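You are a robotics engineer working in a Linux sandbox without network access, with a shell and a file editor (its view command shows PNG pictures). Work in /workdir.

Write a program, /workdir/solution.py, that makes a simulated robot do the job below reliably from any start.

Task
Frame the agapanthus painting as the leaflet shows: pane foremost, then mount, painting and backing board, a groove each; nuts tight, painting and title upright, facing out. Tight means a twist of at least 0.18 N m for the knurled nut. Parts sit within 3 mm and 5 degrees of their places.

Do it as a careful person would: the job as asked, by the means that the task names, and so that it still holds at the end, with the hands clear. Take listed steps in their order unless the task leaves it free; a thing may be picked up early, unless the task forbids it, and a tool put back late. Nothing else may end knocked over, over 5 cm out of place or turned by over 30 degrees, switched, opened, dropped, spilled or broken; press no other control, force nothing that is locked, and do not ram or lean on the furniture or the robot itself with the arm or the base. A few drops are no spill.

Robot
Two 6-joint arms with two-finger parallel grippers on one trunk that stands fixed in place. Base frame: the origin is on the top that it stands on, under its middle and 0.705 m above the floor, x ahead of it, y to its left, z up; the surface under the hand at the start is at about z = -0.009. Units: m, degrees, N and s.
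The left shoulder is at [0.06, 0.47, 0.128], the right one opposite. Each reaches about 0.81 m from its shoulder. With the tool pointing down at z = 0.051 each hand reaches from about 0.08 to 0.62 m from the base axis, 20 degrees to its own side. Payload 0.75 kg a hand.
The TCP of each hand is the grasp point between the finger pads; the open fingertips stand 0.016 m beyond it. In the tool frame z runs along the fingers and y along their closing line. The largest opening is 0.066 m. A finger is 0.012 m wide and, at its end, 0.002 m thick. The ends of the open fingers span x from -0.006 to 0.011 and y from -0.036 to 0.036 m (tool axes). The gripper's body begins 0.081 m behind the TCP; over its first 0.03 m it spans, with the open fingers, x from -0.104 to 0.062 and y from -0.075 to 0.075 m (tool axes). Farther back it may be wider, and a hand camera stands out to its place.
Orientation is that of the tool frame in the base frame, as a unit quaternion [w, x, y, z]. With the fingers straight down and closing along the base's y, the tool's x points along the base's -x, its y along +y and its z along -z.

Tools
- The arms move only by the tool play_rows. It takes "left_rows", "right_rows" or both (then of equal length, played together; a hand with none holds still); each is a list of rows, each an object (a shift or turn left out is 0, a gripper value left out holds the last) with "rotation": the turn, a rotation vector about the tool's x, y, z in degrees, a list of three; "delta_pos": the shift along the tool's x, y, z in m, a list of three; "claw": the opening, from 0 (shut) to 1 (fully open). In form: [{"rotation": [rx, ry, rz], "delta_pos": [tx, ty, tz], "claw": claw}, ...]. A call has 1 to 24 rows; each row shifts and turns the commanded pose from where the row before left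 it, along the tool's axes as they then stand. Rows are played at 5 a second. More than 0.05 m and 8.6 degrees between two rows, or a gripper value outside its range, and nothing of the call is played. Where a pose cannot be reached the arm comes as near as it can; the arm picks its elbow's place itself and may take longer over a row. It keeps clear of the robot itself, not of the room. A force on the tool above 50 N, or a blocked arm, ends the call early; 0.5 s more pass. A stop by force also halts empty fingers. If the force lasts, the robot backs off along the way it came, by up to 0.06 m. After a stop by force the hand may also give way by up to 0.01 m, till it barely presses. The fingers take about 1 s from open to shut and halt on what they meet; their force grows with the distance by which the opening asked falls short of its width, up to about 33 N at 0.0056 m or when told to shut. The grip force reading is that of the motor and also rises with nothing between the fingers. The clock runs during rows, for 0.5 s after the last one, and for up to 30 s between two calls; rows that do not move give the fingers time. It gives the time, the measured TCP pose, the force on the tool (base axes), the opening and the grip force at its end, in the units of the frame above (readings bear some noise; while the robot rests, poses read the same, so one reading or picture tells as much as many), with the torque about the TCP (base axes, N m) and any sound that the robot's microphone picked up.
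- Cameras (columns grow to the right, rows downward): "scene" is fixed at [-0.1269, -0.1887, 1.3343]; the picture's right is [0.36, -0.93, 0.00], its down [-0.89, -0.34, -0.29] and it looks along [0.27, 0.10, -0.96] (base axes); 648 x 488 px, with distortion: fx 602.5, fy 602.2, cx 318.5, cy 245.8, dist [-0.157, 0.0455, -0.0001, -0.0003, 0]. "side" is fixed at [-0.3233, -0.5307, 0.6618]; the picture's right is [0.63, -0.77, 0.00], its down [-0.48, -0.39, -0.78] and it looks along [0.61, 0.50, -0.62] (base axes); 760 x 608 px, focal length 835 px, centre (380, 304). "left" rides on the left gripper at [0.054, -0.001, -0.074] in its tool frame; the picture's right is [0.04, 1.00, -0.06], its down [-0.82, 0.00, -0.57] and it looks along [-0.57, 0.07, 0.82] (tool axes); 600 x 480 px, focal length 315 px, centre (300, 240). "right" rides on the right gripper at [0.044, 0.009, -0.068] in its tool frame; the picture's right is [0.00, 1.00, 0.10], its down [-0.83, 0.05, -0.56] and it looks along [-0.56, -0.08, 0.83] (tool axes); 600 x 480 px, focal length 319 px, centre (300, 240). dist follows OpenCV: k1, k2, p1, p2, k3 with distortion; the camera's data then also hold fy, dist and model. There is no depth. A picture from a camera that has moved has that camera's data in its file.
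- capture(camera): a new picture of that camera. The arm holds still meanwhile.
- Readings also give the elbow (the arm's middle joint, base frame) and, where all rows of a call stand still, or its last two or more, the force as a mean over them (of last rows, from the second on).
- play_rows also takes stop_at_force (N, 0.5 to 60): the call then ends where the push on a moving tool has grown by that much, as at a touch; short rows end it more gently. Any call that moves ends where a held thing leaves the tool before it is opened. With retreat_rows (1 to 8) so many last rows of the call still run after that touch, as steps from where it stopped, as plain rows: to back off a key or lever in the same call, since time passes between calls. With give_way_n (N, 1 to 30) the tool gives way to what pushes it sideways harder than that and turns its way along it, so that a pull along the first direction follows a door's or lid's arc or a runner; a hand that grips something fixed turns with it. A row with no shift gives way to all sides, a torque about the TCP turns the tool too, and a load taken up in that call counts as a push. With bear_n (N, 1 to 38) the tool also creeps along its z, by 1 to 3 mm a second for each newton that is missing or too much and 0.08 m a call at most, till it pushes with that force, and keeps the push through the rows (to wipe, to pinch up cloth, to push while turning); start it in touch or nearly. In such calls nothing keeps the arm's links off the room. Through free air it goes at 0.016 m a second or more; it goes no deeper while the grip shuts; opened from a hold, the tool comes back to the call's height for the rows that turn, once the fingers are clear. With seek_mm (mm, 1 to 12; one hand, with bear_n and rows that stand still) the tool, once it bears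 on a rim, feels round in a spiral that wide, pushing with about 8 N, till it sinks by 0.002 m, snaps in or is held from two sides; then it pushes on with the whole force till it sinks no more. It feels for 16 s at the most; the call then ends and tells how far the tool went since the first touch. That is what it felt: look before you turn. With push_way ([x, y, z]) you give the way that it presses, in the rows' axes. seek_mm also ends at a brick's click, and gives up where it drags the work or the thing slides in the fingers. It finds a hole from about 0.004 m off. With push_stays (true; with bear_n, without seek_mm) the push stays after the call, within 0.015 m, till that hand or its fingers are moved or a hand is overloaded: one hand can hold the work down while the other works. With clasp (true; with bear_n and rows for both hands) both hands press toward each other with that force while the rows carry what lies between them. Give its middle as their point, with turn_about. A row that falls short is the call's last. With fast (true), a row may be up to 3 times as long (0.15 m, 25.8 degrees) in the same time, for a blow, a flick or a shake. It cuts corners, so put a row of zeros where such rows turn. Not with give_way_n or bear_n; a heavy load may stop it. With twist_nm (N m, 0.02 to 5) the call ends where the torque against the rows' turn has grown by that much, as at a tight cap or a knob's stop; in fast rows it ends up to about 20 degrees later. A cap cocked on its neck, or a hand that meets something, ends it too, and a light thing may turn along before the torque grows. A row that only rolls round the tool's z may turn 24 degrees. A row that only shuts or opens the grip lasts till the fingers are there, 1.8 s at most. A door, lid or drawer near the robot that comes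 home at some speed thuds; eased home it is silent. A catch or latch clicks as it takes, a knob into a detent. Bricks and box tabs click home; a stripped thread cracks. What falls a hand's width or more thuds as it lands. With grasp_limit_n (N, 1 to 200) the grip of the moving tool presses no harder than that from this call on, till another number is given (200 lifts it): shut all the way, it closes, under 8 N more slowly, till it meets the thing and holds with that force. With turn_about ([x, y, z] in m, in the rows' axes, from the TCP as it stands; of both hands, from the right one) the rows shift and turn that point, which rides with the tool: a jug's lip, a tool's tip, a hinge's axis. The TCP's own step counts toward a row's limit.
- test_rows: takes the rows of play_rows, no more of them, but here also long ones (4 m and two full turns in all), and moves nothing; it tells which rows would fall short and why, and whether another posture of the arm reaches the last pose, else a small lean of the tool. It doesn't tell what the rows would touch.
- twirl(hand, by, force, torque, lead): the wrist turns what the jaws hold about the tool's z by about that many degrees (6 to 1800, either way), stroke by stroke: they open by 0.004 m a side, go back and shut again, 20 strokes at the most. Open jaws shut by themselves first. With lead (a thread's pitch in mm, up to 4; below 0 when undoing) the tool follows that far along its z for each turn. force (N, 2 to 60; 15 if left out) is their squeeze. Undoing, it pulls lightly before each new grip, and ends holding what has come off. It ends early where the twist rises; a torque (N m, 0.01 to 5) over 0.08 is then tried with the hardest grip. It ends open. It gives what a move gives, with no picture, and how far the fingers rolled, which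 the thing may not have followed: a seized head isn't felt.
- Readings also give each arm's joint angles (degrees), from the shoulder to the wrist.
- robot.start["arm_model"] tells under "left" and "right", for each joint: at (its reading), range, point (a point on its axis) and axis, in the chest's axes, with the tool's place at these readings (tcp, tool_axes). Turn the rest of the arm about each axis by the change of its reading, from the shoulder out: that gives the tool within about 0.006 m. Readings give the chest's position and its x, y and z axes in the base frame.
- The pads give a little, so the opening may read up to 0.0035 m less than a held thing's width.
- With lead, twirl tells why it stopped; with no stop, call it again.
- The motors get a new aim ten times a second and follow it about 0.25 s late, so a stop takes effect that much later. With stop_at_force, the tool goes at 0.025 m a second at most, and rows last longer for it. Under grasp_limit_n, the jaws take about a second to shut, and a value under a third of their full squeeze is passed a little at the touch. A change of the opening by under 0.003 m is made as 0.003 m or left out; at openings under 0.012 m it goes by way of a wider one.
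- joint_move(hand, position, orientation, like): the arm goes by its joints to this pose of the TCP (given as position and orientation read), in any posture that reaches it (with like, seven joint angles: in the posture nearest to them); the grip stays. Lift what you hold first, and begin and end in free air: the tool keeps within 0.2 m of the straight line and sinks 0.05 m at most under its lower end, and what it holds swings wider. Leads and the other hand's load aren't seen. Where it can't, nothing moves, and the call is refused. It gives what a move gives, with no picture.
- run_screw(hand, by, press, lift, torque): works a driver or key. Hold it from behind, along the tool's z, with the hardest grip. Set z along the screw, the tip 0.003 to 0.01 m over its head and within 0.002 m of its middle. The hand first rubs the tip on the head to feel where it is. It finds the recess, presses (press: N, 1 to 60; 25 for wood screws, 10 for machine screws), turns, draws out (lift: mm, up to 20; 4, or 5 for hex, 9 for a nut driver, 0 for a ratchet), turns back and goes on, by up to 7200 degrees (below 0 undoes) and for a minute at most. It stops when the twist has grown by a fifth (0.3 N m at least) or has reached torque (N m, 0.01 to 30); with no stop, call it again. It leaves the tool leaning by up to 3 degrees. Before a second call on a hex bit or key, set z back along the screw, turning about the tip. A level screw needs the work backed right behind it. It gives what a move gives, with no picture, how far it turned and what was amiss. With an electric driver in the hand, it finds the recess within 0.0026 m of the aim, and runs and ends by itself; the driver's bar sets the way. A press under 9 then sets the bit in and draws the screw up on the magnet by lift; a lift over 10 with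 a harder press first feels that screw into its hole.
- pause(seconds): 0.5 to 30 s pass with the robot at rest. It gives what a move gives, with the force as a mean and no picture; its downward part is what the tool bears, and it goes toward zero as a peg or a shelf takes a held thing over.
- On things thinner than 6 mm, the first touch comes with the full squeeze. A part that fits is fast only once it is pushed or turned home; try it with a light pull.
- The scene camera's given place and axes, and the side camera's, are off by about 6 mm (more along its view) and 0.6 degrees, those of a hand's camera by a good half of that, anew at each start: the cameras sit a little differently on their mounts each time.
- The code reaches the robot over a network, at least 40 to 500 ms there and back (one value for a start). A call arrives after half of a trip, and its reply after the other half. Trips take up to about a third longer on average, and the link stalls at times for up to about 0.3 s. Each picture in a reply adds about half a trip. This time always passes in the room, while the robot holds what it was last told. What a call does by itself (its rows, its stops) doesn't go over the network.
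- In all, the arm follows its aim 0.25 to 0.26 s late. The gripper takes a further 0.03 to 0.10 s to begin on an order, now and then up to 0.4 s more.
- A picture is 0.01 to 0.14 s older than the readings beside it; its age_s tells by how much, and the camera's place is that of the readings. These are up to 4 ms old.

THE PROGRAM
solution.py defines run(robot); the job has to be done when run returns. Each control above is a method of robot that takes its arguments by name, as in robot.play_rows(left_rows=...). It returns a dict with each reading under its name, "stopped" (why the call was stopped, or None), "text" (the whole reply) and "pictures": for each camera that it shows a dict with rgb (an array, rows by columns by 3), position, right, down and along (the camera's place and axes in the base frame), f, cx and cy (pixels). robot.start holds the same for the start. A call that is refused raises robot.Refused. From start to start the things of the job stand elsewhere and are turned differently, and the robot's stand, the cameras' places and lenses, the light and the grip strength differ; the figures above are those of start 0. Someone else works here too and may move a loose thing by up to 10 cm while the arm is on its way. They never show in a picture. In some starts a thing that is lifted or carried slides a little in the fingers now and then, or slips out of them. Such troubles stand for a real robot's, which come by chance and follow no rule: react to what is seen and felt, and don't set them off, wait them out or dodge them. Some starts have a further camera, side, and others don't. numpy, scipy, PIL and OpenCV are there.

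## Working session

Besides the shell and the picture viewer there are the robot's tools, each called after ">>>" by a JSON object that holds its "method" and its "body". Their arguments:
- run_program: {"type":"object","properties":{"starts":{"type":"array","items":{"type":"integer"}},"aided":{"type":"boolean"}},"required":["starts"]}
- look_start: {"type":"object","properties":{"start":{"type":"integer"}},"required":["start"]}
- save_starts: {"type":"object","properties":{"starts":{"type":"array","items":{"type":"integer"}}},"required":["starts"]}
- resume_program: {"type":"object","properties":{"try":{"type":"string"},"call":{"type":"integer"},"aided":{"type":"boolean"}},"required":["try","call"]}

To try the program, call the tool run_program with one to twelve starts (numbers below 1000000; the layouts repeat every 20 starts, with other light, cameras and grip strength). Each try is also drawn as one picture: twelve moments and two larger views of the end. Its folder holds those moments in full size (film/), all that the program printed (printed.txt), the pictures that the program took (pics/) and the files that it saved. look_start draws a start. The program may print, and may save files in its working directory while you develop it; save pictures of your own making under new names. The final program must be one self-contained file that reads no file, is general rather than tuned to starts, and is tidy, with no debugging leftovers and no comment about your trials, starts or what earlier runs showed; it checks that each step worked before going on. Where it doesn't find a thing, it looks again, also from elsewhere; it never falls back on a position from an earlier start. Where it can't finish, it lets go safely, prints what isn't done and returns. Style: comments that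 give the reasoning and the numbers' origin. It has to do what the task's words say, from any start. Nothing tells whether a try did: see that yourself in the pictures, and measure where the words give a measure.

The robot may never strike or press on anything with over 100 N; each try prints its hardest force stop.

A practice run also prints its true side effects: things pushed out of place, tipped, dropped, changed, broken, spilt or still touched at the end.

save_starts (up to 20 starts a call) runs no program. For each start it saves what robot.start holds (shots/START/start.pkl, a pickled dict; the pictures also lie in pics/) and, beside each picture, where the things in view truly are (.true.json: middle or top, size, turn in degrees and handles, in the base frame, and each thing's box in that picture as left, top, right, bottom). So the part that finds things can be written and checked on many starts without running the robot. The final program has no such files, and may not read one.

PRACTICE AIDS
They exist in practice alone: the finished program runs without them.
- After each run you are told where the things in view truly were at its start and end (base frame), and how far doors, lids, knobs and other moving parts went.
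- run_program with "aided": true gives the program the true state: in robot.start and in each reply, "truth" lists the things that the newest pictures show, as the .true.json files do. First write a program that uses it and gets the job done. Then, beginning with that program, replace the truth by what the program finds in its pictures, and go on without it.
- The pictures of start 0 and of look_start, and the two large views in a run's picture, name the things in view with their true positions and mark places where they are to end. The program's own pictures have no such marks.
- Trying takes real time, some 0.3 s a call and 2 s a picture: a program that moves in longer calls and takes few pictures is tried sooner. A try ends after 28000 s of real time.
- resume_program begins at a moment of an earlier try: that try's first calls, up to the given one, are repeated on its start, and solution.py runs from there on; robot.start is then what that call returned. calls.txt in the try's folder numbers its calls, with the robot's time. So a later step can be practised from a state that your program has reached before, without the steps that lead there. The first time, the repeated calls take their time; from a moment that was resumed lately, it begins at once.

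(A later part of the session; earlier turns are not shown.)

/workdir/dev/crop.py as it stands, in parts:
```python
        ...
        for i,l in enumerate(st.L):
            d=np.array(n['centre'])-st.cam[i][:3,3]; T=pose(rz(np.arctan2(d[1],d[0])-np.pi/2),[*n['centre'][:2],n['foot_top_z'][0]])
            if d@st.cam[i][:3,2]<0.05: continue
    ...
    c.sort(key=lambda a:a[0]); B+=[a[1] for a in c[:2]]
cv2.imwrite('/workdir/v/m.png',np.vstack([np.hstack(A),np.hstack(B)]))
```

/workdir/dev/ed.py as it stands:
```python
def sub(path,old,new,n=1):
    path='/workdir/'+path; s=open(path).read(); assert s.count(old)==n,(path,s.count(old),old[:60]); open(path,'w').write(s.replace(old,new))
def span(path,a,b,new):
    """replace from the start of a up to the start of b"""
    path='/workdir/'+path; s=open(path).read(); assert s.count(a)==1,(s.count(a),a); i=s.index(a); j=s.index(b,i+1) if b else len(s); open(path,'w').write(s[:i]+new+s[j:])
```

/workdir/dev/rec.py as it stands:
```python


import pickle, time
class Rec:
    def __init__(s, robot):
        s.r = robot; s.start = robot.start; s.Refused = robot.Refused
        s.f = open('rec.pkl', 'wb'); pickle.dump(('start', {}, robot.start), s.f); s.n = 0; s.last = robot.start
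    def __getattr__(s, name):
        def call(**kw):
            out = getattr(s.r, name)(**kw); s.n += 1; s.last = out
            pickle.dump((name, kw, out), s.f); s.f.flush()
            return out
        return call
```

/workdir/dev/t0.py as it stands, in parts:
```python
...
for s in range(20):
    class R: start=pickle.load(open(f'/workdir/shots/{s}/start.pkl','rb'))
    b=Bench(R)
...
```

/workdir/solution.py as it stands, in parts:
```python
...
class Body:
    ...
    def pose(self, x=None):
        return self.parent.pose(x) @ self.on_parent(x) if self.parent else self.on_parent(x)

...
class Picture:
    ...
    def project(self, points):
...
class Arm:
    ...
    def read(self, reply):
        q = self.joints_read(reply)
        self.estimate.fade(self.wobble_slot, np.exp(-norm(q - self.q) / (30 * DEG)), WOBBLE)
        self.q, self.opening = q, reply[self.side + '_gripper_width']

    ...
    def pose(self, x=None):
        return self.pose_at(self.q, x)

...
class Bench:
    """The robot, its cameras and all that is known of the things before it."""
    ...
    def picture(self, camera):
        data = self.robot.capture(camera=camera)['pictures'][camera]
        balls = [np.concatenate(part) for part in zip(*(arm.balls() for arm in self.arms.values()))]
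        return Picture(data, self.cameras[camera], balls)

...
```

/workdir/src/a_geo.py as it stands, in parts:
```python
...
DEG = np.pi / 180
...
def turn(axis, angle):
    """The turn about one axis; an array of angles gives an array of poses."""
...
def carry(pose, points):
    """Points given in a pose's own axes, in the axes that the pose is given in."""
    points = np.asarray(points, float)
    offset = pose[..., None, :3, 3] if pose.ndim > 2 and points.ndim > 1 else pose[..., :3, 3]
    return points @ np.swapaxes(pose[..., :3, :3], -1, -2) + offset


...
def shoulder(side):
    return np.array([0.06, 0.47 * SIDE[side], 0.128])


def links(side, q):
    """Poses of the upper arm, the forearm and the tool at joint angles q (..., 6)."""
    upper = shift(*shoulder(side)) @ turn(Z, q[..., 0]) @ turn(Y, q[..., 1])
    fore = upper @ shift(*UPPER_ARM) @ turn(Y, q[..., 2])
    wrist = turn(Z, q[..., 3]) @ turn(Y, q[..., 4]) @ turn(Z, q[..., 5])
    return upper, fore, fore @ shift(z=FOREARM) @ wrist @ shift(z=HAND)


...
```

>>> {"method": "run_program", "body": {"starts": [21,22,24,25,26,27,31,33,35,36,37,39], "aided": true}}

```text
start 21: the program ran to its end; ended at 135 s after 62 calls; force stops 0; side effects: none; picture: runs/008_start21/film.png
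truly, at the start (base frame, m): standing frame middle [0.402, 0.023, 0.085], turned -90.0 degrees; acrylic pane middle [0.377, 0.239, 0.059], turned -97.0 degrees; blue window mount middle [0.325, -0.221, 0.059], turned -97.0 degrees; agapanthus painting middle [0.469, 0.228, 0.059], turned -97.0 degrees; backing board middle [0.408, -0.231, 0.059], turned -97.0 degrees; top rail middle [0.248, 0.023, 0.006], turned -22.0 degrees; title plate middle [0.247, -0.212, 0.013], turned -97.0 degrees; knurled nut middle [0.501, 0.323, 0.006], turned 174.0 degrees; knurled nut middle [0.505, -0.078, 0.006], turned 153.0 degrees
truly, at the end (base frame, m): standing frame middle [0.402, 0.023, 0.085], turned -90.0 degrees; acrylic pane middle [0.377, 0.239, 0.059], turned -97.0 degrees; blue window mount middle [0.325, -0.221, 0.059], turned -97.0 degrees; agapanthus painting middle [0.469, 0.228, 0.059], turned -97.0 degrees; backing board middle [0.408, -0.231, 0.059], turned -97.0 degrees; top rail middle [0.248, 0.023, 0.006], turned -22.0 degrees; title plate middle [0.247, -0.212, 0.013], turned -97.0 degrees; knurled nut middle [0.501, 0.323, 0.006], turned 174.0 degrees; knurled nut middle [0.505, -0.078, 0.006], turned 153.0 degrees
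True 2; True 1; True 1; True 5; True 1; True 3; True 6; True 0;

start 22: the program ran to its end; ended at 123 s after 53 calls; force stops 0; side effects: none; picture: runs/008_start22/film.png
truly, at the start (base frame, m): standing frame middle [0.404, 0.057, 0.071], turned -72.0 degrees; acrylic pane middle [0.326, 0.335, 0.049], turned -89.0 degrees; blue window mount middle [0.336, -0.171, 0.049], turned -89.0 degrees; agapanthus painting middle [0.414, 0.337, 0.049], turned -89.0 degrees; backing board middle [0.424, -0.169, 0.049], turned -89.0 degrees; top rail middle [0.248, 0.158, 0.002], turned -76.0 degrees; title plate middle [0.267, -0.172, 0.009], turned -89.0 degrees; knurled nut middle [0.123, 0.036, 0.002], turned 10.0 degrees; knurled nut middle [0.184, 0.02, 0.002], turned 15.0 degrees; framing leaflet middle [0.638, 0.189, 0.136], turned -102.0 degrees
truly, at the end (base frame, m): standing frame middle [0.404, 0.057, 0.071], turned -72.0 degrees; acrylic pane middle [0.326, 0.335, 0.049], turned -89.0 degrees; blue window mount middle [0.336, -0.171, 0.049], turned -89.0 degrees; agapanthus painting middle [0.414, 0.337, 0.049], turned -89.0 degrees; backing board middle [0.424, -0.169, 0.049], turned -89.0 degrees; top rail middle [0.248, 0.158, 0.002], turned -76.0 degrees; title plate middle [0.267, -0.172, 0.009], turned -89.0 degrees; knurled nut middle [0.123, 0.036, 0.002], turned 10.0 degrees; knurled nut middle [0.184, 0.02, 0.002], turned 15.0 degrees
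True 4; True 0; True 2; True 1; True 0; True 1; True 2; True 2;

start 24: the program ran to its end; ended at 144 s after 61 calls; force stops 0; side effects: none; picture: runs/008_start24/film.png
truly, at the start (base frame, m): standing frame middle [0.452, 0.136, 0.077], turned -78.0 degrees; acrylic pane middle [0.332, 0.369, 0.054], turned -85.0 degrees; blue window mount middle [0.372, -0.099, 0.054], turned -85.0 degrees; agapanthus painting middle [0.429, 0.377, 0.054], turned -85.0 degrees; backing board middle [0.463, -0.092, 0.054], turned -85.0 degrees; top rail middle [0.121, 0.118, 0.007], turned 86.0 degrees; title plate middle [0.298, -0.105, 0.014], turned -85.0 degrees; knurled nut middle [0.248, 0.421, 0.007], turned -101.0 degrees; knurled nut middle [0.594, -0.111, 0.007], turned 42.0 degrees; framing leaflet middle [0.676, 0.24, 0.132], turned -79.0 degrees
truly, at the end (base frame, m): standing frame middle [0.452, 0.136, 0.077], turned -78.0 degrees; acrylic pane middle [0.332, 0.369, 0.054], turned -85.0 degrees; blue window mount middle [0.372, -0.099, 0.054], turned -85.0 degrees; agapanthus painting middle [0.429, 0.377, 0.054], turned -85.0 degrees; backing board middle [0.463, -0.092, 0.054], turned -85.0 degrees; top rail middle [0.121, 0.118, 0.007], turned 86.0 degrees; title plate middle [0.298, -0.105, 0.014], turned -85.0 degrees; knurled nut middle [0.248, 0.421, 0.007], turned -101.0 degrees; knurled nut middle [0.594, -0.111, 0.007], turned 42.0 degrees
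True 3; True 1; True 1; True 2; True 1; True 3; True 6; True 1;

start 25: the program ran to its end; ended at 136 s after 55 calls; force stops 0; side effects: none; picture: runs/008_start25/film.png
truly, at the start (base frame, m): standing frame middle [0.301, 0.018, 0.066], turned 83.0 degrees; acrylic pane middle [0.315, -0.199, 0.045], turned -96.0 degrees; blue window mount middle [0.23, -0.19, 0.046], turned -96.0 degrees; agapanthus painting middle [0.365, 0.213, 0.045], turned -96.0 degrees; backing board middle [0.274, 0.223, 0.045], turned -96.0 degrees; top rail middle [0.11, 0.151, 0.002], turned -54.0 degrees; title plate middle [0.167, -0.183, 0.008], turned -96.0 degrees; knurled nut middle [0.153, -0.097, 0.002], turned -41.0 degrees; knurled nut middle [0.375, -0.047, 0.002], turned -147.0 degrees; framing leaflet middle [0.535, -0.099, 0.119], turned -97.0 degrees
truly, at the end (base frame, m): standing frame middle [0.301, 0.018, 0.066], turned 83.0 degrees; acrylic pane middle [0.315, -0.199, 0.045], turned -96.0 degrees; blue window mount middle [0.23, -0.19, 0.046], turned -96.0 degrees; agapanthus painting middle [0.365, 0.213, 0.045], turned -96.0 degrees; backing board middle [0.274, 0.223, 0.045], turned -96.0 degrees; top rail middle [0.11, 0.151, 0.002], turned -54.0 degrees; title plate middle [0.167, -0.183, 0.008], turned -96.0 degrees; knurled nut middle [0.153, -0.097, 0.002], turned -41.0 degrees; knurled nut middle [0.375, -0.047, 0.002], turned -147.0 degrees
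True 1; True 2; True 3; True 0; True 1; True 1; True 0; True 3;

start 26: the program ran to its end; ended at 148 s after 56 calls; force stops 0; side effects: none; picture: runs/008_start26/film.png
truly, at the start (base frame, m): standing frame middle [0.189, 0.148, 0.072], turned -180.0 degrees; acrylic pane middle [0.267, 0.303, 0.05], turned -90.0 degrees; blue window mount middle [0.26, -0.17, 0.05], turned -90.0 degrees; agapanthus painting middle [0.35, 0.302, 0.05], turned -90.0 degrees; backing board middle [0.348, -0.171, 0.05], turned -90.0 degrees; top rail middle [0.27, 0.004, 0.004], turned 21.0 degrees; title plate middle [0.201, -0.17, 0.01], turned -90.0 degrees; knurled nut middle [0.12, -0.024, 0.004], turned -35.0 degrees; knurled nut middle [0.109, -0.245, 0.004], turned 60.0 degrees; framing leaflet middle [0.548, 0.055, 0.128], turned -80.0 degrees
truly, at the end (base frame, m): standing frame middle [0.189, 0.148, 0.072], turned -180.0 degrees; acrylic pane middle [0.267, 0.303, 0.05], turned -90.0 degrees; blue window mount middle [0.26, -0.17, 0.05], turned -90.0 degrees; agapanthus painting middle [0.35, 0.302, 0.05], turned -90.0 degrees; backing board middle [0.348, -0.171, 0.05], turned -90.0 degrees; top rail middle [0.27, 0.004, 0.004], turned 21.0 degrees; title plate middle [0.201, -0.17, 0.01], turned -90.0 degrees; knurled nut middle [0.12, -0.024, 0.004], turned -35.0 degrees; knurled nut middle [0.109, -0.245, 0.004], turned 60.0 degrees
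True 2; True 1; True 3; True 4; True 1; True 1; True 0; True 0;

start 27: the program ran to its end; ended at 164 s after 67 calls; force stops 0; side effects: none; picture: runs/008_start27/film.png
truly, at the start (base frame, m): standing frame middle [0.367, 0.034, 0.062], turned 66.0 degrees; acrylic pane middle [0.308, 0.255, 0.042], turned -92.0 degrees; blue window mount middle [0.297, -0.178, 0.042], turned -92.0 degrees; agapanthus painting middle [0.4, 0.253, 0.042], turned -92.0 degrees; backing board middle [0.382, -0.18, 0.042], turned -92.0 degrees; top rail middle [0.202, 0.088, -0.001], turned 56.0 degrees; title plate middle [0.232, -0.176, 0.006], turned -92.0 degrees; knurled nut middle [0.43, 0.164, -0.001], turned -18.0 degrees; knurled nut middle [0.212, -0.117, -0.001], turned -2.0 degrees; framing leaflet middle [0.641, 0.039, 0.114], turned -90.0 degrees
truly, at the end (base frame, m): standing frame middle [0.367, 0.034, 0.062], turned 66.0 degrees; acrylic pane middle [0.308, 0.255, 0.042], turned -92.0 degrees; blue window mount middle [0.297, -0.178, 0.042], turned -92.0 degrees; agapanthus painting middle [0.4, 0.253, 0.042], turned -92.0 degrees; backing board middle [0.382, -0.18, 0.042], turned -92.0 degrees; top rail middle [0.202, 0.088, -0.001], turned 56.0 degrees; title plate middle [0.232, -0.176, 0.006], turned -92.0 degrees; knurled nut middle [0.43, 0.164, -0.001], turned -18.0 degrees; knurled nut middle [0.212, -0.117, -0.001], turned -2.0 degrees
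True 3; True 2; True 2; True 6; True 5; True 1; True 3; True 1;

start 31: the program ran to its end; ended at 189 s after 76 calls; force stops 0; side effects: none; picture: runs/008_start31/film.png
truly, at the start (base frame, m): standing frame middle [0.42, 0.03, 0.084], turned -85.0 degrees; acrylic pane middle [0.42, -0.191, 0.059], turned -85.0 degrees; blue window mount middle [0.334, -0.199, 0.06], turned -85.0 degrees; agapanthus painting middle [0.377, 0.294, 0.059], turned -85.0 degrees; backing board middle [0.288, 0.286, 0.059], turned -85.0 degrees; top rail middle [0.171, 0.018, 0.008], turned -161.0 degrees; title plate middle [0.265, -0.205, 0.015], turned -85.0 degrees; knurled nut middle [0.232, 0.139, 0.008], turned -132.0 degrees; knurled nut middle [0.176, -0.294, 0.008], turned -117.0 degrees; framing leaflet middle [0.623, 0.082, 0.134], turned -90.0 degrees
truly, at the end (base frame, m): standing frame middle [0.42, 0.03, 0.084], turned -85.0 degrees; acrylic pane middle [0.42, -0.191, 0.059], turned -85.0 degrees; blue window mount middle [0.334, -0.199, 0.06], turned -85.0 degrees; agapanthus painting middle [0.377, 0.294, 0.059], turned -85.0 degrees; backing board middle [0.288, 0.286, 0.059], turned -85.0 degrees; top rail middle [0.171, 0.018, 0.008], turned -161.0 degrees; title plate middle [0.265, -0.205, 0.015], turned -85.0 degrees; knurled nut middle [0.232, 0.139, 0.008], turned -132.0 degrees; knurled nut middle [0.176, -0.294, 0.008], turned -117.0 degrees
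True 4; True 7; True 0; True 1; True 4; True 0; True 1; True 13;

start 33: the program ran to its end; ended at 133 s after 64 calls; force stops 0; side effects: none; picture: runs/008_start33/film.png
truly, at the start (base frame, m): standing frame middle [0.389, 0.049, 0.075], turned 63.0 degrees; acrylic pane middle [0.275, 0.279, 0.053], turned -85.0 degrees; blue window mount middle [0.314, -0.16, 0.053], turned -85.0 degrees; agapanthus painting middle [0.361, 0.287, 0.053], turned -85.0 degrees; backing board middle [0.398, -0.152, 0.053], turned -85.0 degrees; top rail middle [0.198, 0.072, 0.008], turned 80.0 degrees; title plate middle [0.253, -0.166, 0.015], turned -85.0 degrees; knurled nut middle [0.414, 0.26, 0.008], turned 172.0 degrees; knurled nut middle [0.134, -0.142, 0.008], turned 67.0 degrees; framing leaflet middle [0.586, 0.028, 0.128], turned -86.0 degrees
truly, at the end (base frame, m): standing frame middle [0.389, 0.049, 0.075], turned 63.0 degrees; acrylic pane middle [0.275, 0.279, 0.053], turned -85.0 degrees; blue window mount middle [0.314, -0.16, 0.053], turned -85.0 degrees; agapanthus painting middle [0.361, 0.287, 0.053], turned -85.0 degrees; backing board middle [0.398, -0.152, 0.053], turned -85.0 degrees; top rail middle [0.198, 0.072, 0.008], turned 80.0 degrees; title plate middle [0.253, -0.166, 0.015], turned -85.0 degrees; knurled nut middle [0.414, 0.26, 0.008], turned 172.0 degrees; knurled nut middle [0.134, -0.142, 0.008], turned 67.0 degrees
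True 1; True 1; True 3; True 7; True 7; True 1; True 1; True 2;

start 35: the program ran to its end; ended at 129 s after 52 calls; force stops 0; side effects: none; picture: runs/008_start35/film.png
truly, at the start (base frame, m): standing frame middle [0.389, 0.117, 0.069], turned -112.0 degrees; acrylic pane middle [0.261, 0.369, 0.047], turned -94.0 degrees; blue window mount middle [0.226, -0.121, 0.047], turned -94.0 degrees; agapanthus painting middle [0.356, 0.362, 0.047], turned -94.0 degrees; backing board middle [0.315, -0.127, 0.047], turned -94.0 degrees; top rail middle [0.181, 0.085, 0.001], turned 96.0 degrees; title plate middle [0.155, -0.115, 0.007], turned -94.0 degrees; knurled nut middle [0.241, 0.187, 0.001], turned -178.0 degrees; knurled nut middle [0.117, 0.204, 0.001], turned 94.0 degrees; framing leaflet middle [0.601, 0.083, 0.124], turned -102.0 degrees
truly, at the end (base frame, m): standing frame middle [0.389, 0.117, 0.069], turned -112.0 degrees; acrylic pane middle [0.261, 0.369, 0.047], turned -94.0 degrees; blue window mount middle [0.226, -0.121, 0.047], turned -94.0 degrees; agapanthus painting middle [0.356, 0.362, 0.047], turned -94.0 degrees; backing board middle [0.315, -0.127, 0.047], turned -94.0 degrees; top rail middle [0.181, 0.085, 0.001], turned 96.0 degrees; title plate middle [0.155, -0.115, 0.007], turned -94.0 degrees; knurled nut middle [0.241, 0.187, 0.001], turned -178.0 degrees; knurled nut middle [0.117, 0.204, 0.001], turned 94.0 degrees
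True 1; True 1; True 2; True 0; True 1; True 3; True 3; True 0;

start 36: the program ran to its end; ended at 156 s after 67 calls; force stops 0; side effects: none; picture: runs/008_start36/film.png
truly, at the start (base frame, m): standing frame middle [0.329, 0.043, 0.065], turned -93.0 degrees; acrylic pane middle [0.284, 0.261, 0.044], turned -96.0 degrees; blue window mount middle [0.237, -0.171, 0.044], turned -96.0 degrees; agapanthus painting middle [0.377, 0.25, 0.044], turned -96.0 degrees; backing board middle [0.323, -0.181, 0.044], turned -96.0 degrees; top rail middle [0.158, 0.14, -0.001], turned -91.0 degrees; title plate middle [0.179, -0.165, 0.006], turned -96.0 degrees; knurled nut middle [0.416, 0.098, -0.001], turned 45.0 degrees; knurled nut middle [0.242, 0.072, -0.001], turned -23.0 degrees; framing leaflet middle [0.532, 0.033, 0.111], turned -96.0 degrees
truly, at the end (base frame, m): standing frame middle [0.329, 0.043, 0.065], turned -93.0 degrees; acrylic pane middle [0.284, 0.261, 0.044], turned -96.0 degrees; blue window mount middle [0.237, -0.171, 0.044], turned -96.0 degrees; agapanthus painting middle [0.377, 0.25, 0.044], turned -96.0 degrees; backing board middle [0.323, -0.181, 0.044], turned -96.0 degrees; top rail middle [0.158, 0.14, -0.001], turned -91.0 degrees; title plate middle [0.179, -0.165, 0.006], turned -96.0 degrees; knurled nut middle [0.416, 0.098, -0.001], turned 45.0 degrees; knurled nut middle [0.242, 0.072, -0.001], turned -23.0 degrees
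True 2; True 0; True 7; True 3; True 5; True 0; True 4; True 4;

start 37: the program ran to its end; ended at 151 s after 63 calls; force stops 0; side effects: none; picture: runs/008_start37/film.png
truly, at the start (base frame, m): standing frame middle [0.172, 0.185, 0.063], turned -106.0 degrees; acrylic pane middle [0.292, 0.374, 0.043], turned -85.0 degrees; blue window mount middle [0.341, -0.108, 0.043], turned -85.0 degrees; agapanthus painting middle [0.379, 0.382, 0.043], turned -85.0 degrees; backing board middle [0.42, -0.1, 0.043], turned -85.0 degrees; top rail middle [0.35, 0.222, -0.001], turned -148.0 degrees; title plate middle [0.271, -0.114, 0.006], turned -85.0 degrees; knurled nut middle [0.383, 0.073, -0.001], turned 11.0 degrees; knurled nut middle [0.15, -0.174, -0.001], turned 147.0 degrees; framing leaflet middle [0.607, 0.118, 0.112], turned -93.0 degrees
truly, at the end (base frame, m): standing frame middle [0.172, 0.185, 0.063], turned -106.0 degrees; acrylic pane middle [0.292, 0.374, 0.043], turned -85.0 degrees; blue window mount middle [0.341, -0.108, 0.043], turned -85.0 degrees; agapanthus painting middle [0.379, 0.382, 0.043], turned -85.0 degrees; backing board middle [0.42, -0.1, 0.043], turned -85.0 degrees; top rail middle [0.35, 0.222, -0.001], turned -148.0 degrees; title plate middle [0.271, -0.114, 0.006], turned -85.0 degrees; knurled nut middle [0.383, 0.073, -0.001], turned 11.0 degrees; knurled nut middle [0.15, -0.174, -0.001], turned 147.0 degrees
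True 1; True 1; True 1; True 4; True 6; True 1; True 4; True 1;

start 39: the program ran to its end; ended at 174 s after 69 calls; force stops 0; side effects: none; picture: runs/008_start39/film.png
truly, at the start (base frame, m): standing frame middle [0.411, 0.086, 0.075], turned -121.0 degrees; acrylic pane middle [0.28, 0.351, 0.052], turned -84.0 degrees; blue window mount middle [0.339, -0.151, 0.052], turned -84.0 degrees; agapanthus painting middle [0.376, 0.362, 0.052], turned -84.0 degrees; backing board middle [0.429, -0.141, 0.052], turned -84.0 degrees; top rail middle [0.171, -0.073, 0.005], turned -118.0 degrees; title plate middle [0.271, -0.159, 0.012], turned -84.0 degrees; knurled nut middle [0.485, 0.444, 0.005], turned 15.0 degrees; knurled nut middle [0.246, 0.063, 0.005], turned 124.0 degrees; framing leaflet middle [0.643, 0.151, 0.139], turned -88.0 degrees
truly, at the end (base frame, m): standing frame middle [0.411, 0.086, 0.075], turned -121.0 degrees; acrylic pane middle [0.28, 0.351, 0.052], turned -84.0 degrees; blue window mount middle [0.339, -0.151, 0.052], turned -84.0 degrees; agapanthus painting middle [0.376, 0.362, 0.052], turned -84.0 degrees; backing board middle [0.429, -0.141, 0.052], turned -84.0 degrees; top rail middle [0.171, -0.073, 0.005], turned -118.0 degrees; title plate middle [0.271, -0.159, 0.012], turned -84.0 degrees; knurled nut middle [0.485, 0.444, 0.005], turned 15.0 degrees; knurled nut middle [0.246, 0.063, 0.005], turned 124.0 degrees
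True 3; True 3; True 4; True 5; True 0; True 2; True 4; True 1;
```

```bash
cd /workdir
cat > dev/lag.py <<'E'
import pickle,glob
exec(open('/workdir/src/a_geo.py').read())
np.set_printoptions(precision=2,suppress=True,linewidth=200)
rows=[]
for i,f in enumerate(sorted(glob.glob('runs/008*/lag.pkl'))):
    for h,a,b,c,q in pickle.load(open(f,'rb')): rows.append(np.r_[i*2+(h=='right'),(b-a)/DEG,(q-c)/DEG,q])
R=np.array(rows); q=R[:,13:]
up,fo,to=links('left',q); sh=shoulder('left')
ms=[(sh+.7*(fo[:,:3,3]-sh),.79),(fo[:,:3,3]+.15*fo[:,:3,2],.85),(to[:,:3,3]-.115*to[:,:3,2],.9)]
def tq(o,ax,mm): return sum((np.cross(c-o,[0,0,-9.81*m])*ax).sum(1) for c,m in mm)
w=fo[:,:3,3]+.3*fo[:,:3,2]; ax4=(fo@turn(Z,q[:,3]))[:,:3,1]
G=np.c_[tq(sh,up[:,:3,1],ms),tq(sh,up[:,:3,1],ms),tq(fo[:,:3,3],up[:,:3,1],ms[1:]),tq(w,fo[:,:3,2],ms[2:]),tq(w,ax4,ms[2:]),0*q[:,0]]
for j in range(6):
  for s in(1,-1):
    for nm,k in(('big',s*R[:,1+j]>.3),('small',(s*R[:,1+j]>.01)&(s*R[:,1+j]<=.3))):
        A=np.c_[np.ones(k.sum()),G[k,j]]; y=R[k,7+j]; c=np.linalg.lstsq(A,y,rcond=None)[0]; r=y-A@c
        m=np.array([r[R[k,0]==a].mean() for a in R[k,0]])
        print(j,s,nm,k.sum(),'mean %.2f sd %.2f'%(y.mean(),y.std()),c,'res %.2f within %.2f'%(r.std(),(r-m).std()),end=' | ')
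    print()
E
python3 dev/lag.py
cat > dev/off.py <<'E'
"""offline helpers"""
import pickle,glob,sys,time,os,json
exec(''.join(open(f).read() for f in sorted(glob.glob('/workdir/src/[a-z]_*.py'))))
np.set_printoptions(precision=2,suppress=True,linewidth=200); cv2.setNumThreads(1)
def load(d):
    f=open(glob.glob(f'/workdir/runs/{d}')[0]+'/rec.pkl','rb'); L=[]
    while True:
        try: L.append(pickle.load(f))
        except Exception: return L
class Off:
    class Refused(Exception): pass
    def __init__(s,start): s.start=s.now=start
    def capture(s,camera): return s.now
def grid(ims,cols,out='/workdir/v/m.png'):
    h=max(i.shape[0] for i in ims); w=max(i.shape[1] for i in ims)
    ims=[np.pad(i,((0,h-i.shape[0]),(0,w-i.shape[1]),(0,0))) for i in ims]
    while len(ims)%cols: ims.append(ims[0]*0)
    cv2.imwrite(out,np.vstack([np.hstack(ims[i:i+cols]) for i in range(0,len(ims),cols)]))
def scenes():
    """(name, bench with arms parked, truth, rest of record)"""
    for d in sorted(glob.glob('/workdir/runs/008*')):
        L=load(os.path.basename(d)); r=Off(L[0][2]); b=Bench(r)
        i=[n for n,_,_ in L].index('capture')
        for a in b.arms.values(): a.read(L[i-1][2])
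        r.now=L[i][2]
        tr={(t['name'],tuple(t['centre'])):t for l in L for t in l[2].get('truth',[])}
        yield d[-2:],b,list(tr.values()),L[i+1:]
    for s in (3,8,9,10,12,14):
        r=Off(pickle.load(open(f'/workdir/shots/{s}/start.pkl','rb')))
        yield str(s),Bench(r),list({(t['name'],tuple(t['centre'])):t for f in glob.glob(f'/workdir/shots/{s}/pics/*.true.json') for t in json.load(open(f))['things']}.values()),[]
E
cat > dev/t1.py <<'E'
exec(open('/workdir/dev/off.py').read())
ims=[]
for s,b,tr,_ in scenes():
    p=b.picture('scene')
    g=np.stack(np.broadcast_arrays(np.arange(.9,-.08,-.0025)[:,None],np.arange(.6,-.6,-.0025)[None],0.012),-1)
    u=p.project(carry(inv(p.camera.pose()),g)).astype('f')
    im=p.rgb[:,:,::-1].copy(); m=np.isfinite(p.robot_depth).astype('u1'); im[cv2.morphologyEx(m,cv2.MORPH_GRADIENT,np.ones((2,2)))>0]=(0,0,255)
    im=cv2.remap(im,u,None,cv2.INTER_CUBIC); cv2.putText(im,str(s),(5,20),0,.7,(0,0,255),2); ims.append(im)
    print(s,[(t['size'],t['foot_top_z']) for t in tr if 'leaf' in t['name']],[(round(t['size'][0]/.22,3),round(t['size'][2]/.161,3)) for t in tr if 'standing' in t['name']])
grid(ims[:12],4)
E
python3 dev/t1.py
```

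```text
0 1 big 85 mean -0.14 sd 0.17 [-0.09 -0.01] res 0.17 within 0.13 | 0 1 small 93 mean -0.14 sd 0.11 [-0.04 -0.02] res 0.11 within 0.08 | 
0 -1 big 79 mean 0.18 sd 0.15 [0.14 0.01] res 0.15 within 0.10 | 0 -1 small 77 mean 0.15 sd 0.12 [ 0.19 -0.01] res 0.12 within 0.09 | 
1 1 big 106 mean 0.07 sd 0.17 [-0.32  0.07] res 0.15 within 0.13 | 1 1 small 108 mean 0.03 sd 0.15 [-0.11  0.03] res 0.14 within 0.12 | 
1 -1 big 67 mean 1.22 sd 0.33 [0.77 0.21] res 0.15 within 0.12 | 1 -1 small 107 mean 1.75 sd 0.24 [0.76 0.2 ] res 0.15 within 0.10 | 
2 1 big 52 mean -0.12 sd 0.20 [-0.29  0.04] res 0.20 within 0.13 | 2 1 small 132 mean -0.08 sd 0.21 [-1.17  0.26] res 0.21 within 0.14 | 
2 -1 big 102 mean 0.84 sd 0.25 [ 1.08 -0.06] res 0.24 within 0.19 | 2 -1 small 94 mean 0.78 sd 0.21 [ 0.94 -0.04] res 0.21 within 0.16 | 
3 1 big 32 mean -0.13 sd 0.23 [-0.14  0.54] res 0.19 within 0.15 | 3 1 small 76 mean -0.12 sd 0.18 [-0.09  0.44] res 0.16 within 0.12 | 
3 -1 big 55 mean 0.20 sd 0.25 [0.11 0.7 ] res 0.19 within 0.15 | 3 -1 small 68 mean 0.01 sd 0.17 [0.03 0.64] res 0.13 within 0.11 | 
4 1 big 48 mean -0.13 sd 0.22 [-0.14  0.06] res 0.22 within 0.12 | 4 1 small 39 mean -0.09 sd 0.21 [-0.19  0.77] res 0.18 within 0.10 | 
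4 -1 big 50 mean 0.38 sd 0.22 [0.26 0.41] res 0.22 within 0.13 | 4 -1 small 103 mean 0.28 sd 0.22 [0.27 0.05] res 0.22 within 0.16 | 
5 1 big 138 mean -0.16 sd 0.26 [-0.16  0.  ] res 0.26 within 0.23 | 5 1 small 58 mean -0.05 sd 0.25 [-0.05  0.  ] res 0.25 within 0.13 | 
5 -1 big 138 mean 0.19 sd 0.22 [0.19 0.  ] res 0.22 within 0.20 | 5 -1 small 42 mean 0.15 sd 0.20 [0.15 0.  ] res 0.20 within 0.13 | 
21 [([0.441, 0.208, 0.272], [-0.004, 0.268])] [(0.977, 1.112)]
22 [([0.42, 0.205, 0.285], [-0.007, 0.278])] [(0.982, 0.963)]
24 [([0.426, 0.189, 0.268], [-0.002, 0.266])] [(1.036, 0.975)]
25 [([0.415, 0.168, 0.251], [-0.007, 0.245])] [(0.973, 0.907)]
26 [([0.391, 0.167, 0.266], [-0.005, 0.261])] [(0.973, 0.963)]
27 [([0.407, 0.166, 0.246], [-0.008, 0.237])] [(0.973, 0.876)]
31 [([0.419, 0.215, 0.272], [-0.002, 0.27])] [(1.005, 1.068)]
33 [([0.416, 0.179, 0.256], [0.0, 0.256])] [(0.955, 0.932)]
35 [([0.426, 0.169, 0.264], [-0.008, 0.256])] [(1.0, 0.957)]
36 [([0.421, 0.19, 0.241], [-0.009, 0.232])] [(0.986, 0.925)]
37 [([0.391, 0.187, 0.243], [-0.009, 0.234])] [(0.918, 0.901)]
39 [([0.462, 0.197, 0.286], [-0.004, 0.282])] [(1.027, 0.975)]
3 [] [(0.973, 1.0)]
8 [] [(0.932, 0.95)]
9 [] [(1.005, 1.031)]
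10 [] [(0.968, 1.093)]
12 [([0.394, 0.164, 0.226], [-0.008, 0.218])] [(0.95, 0.913)]
14 [([0.396, 0.186, 0.258], [-0.003, 0.255])] [(0.927, 0.894)]
```

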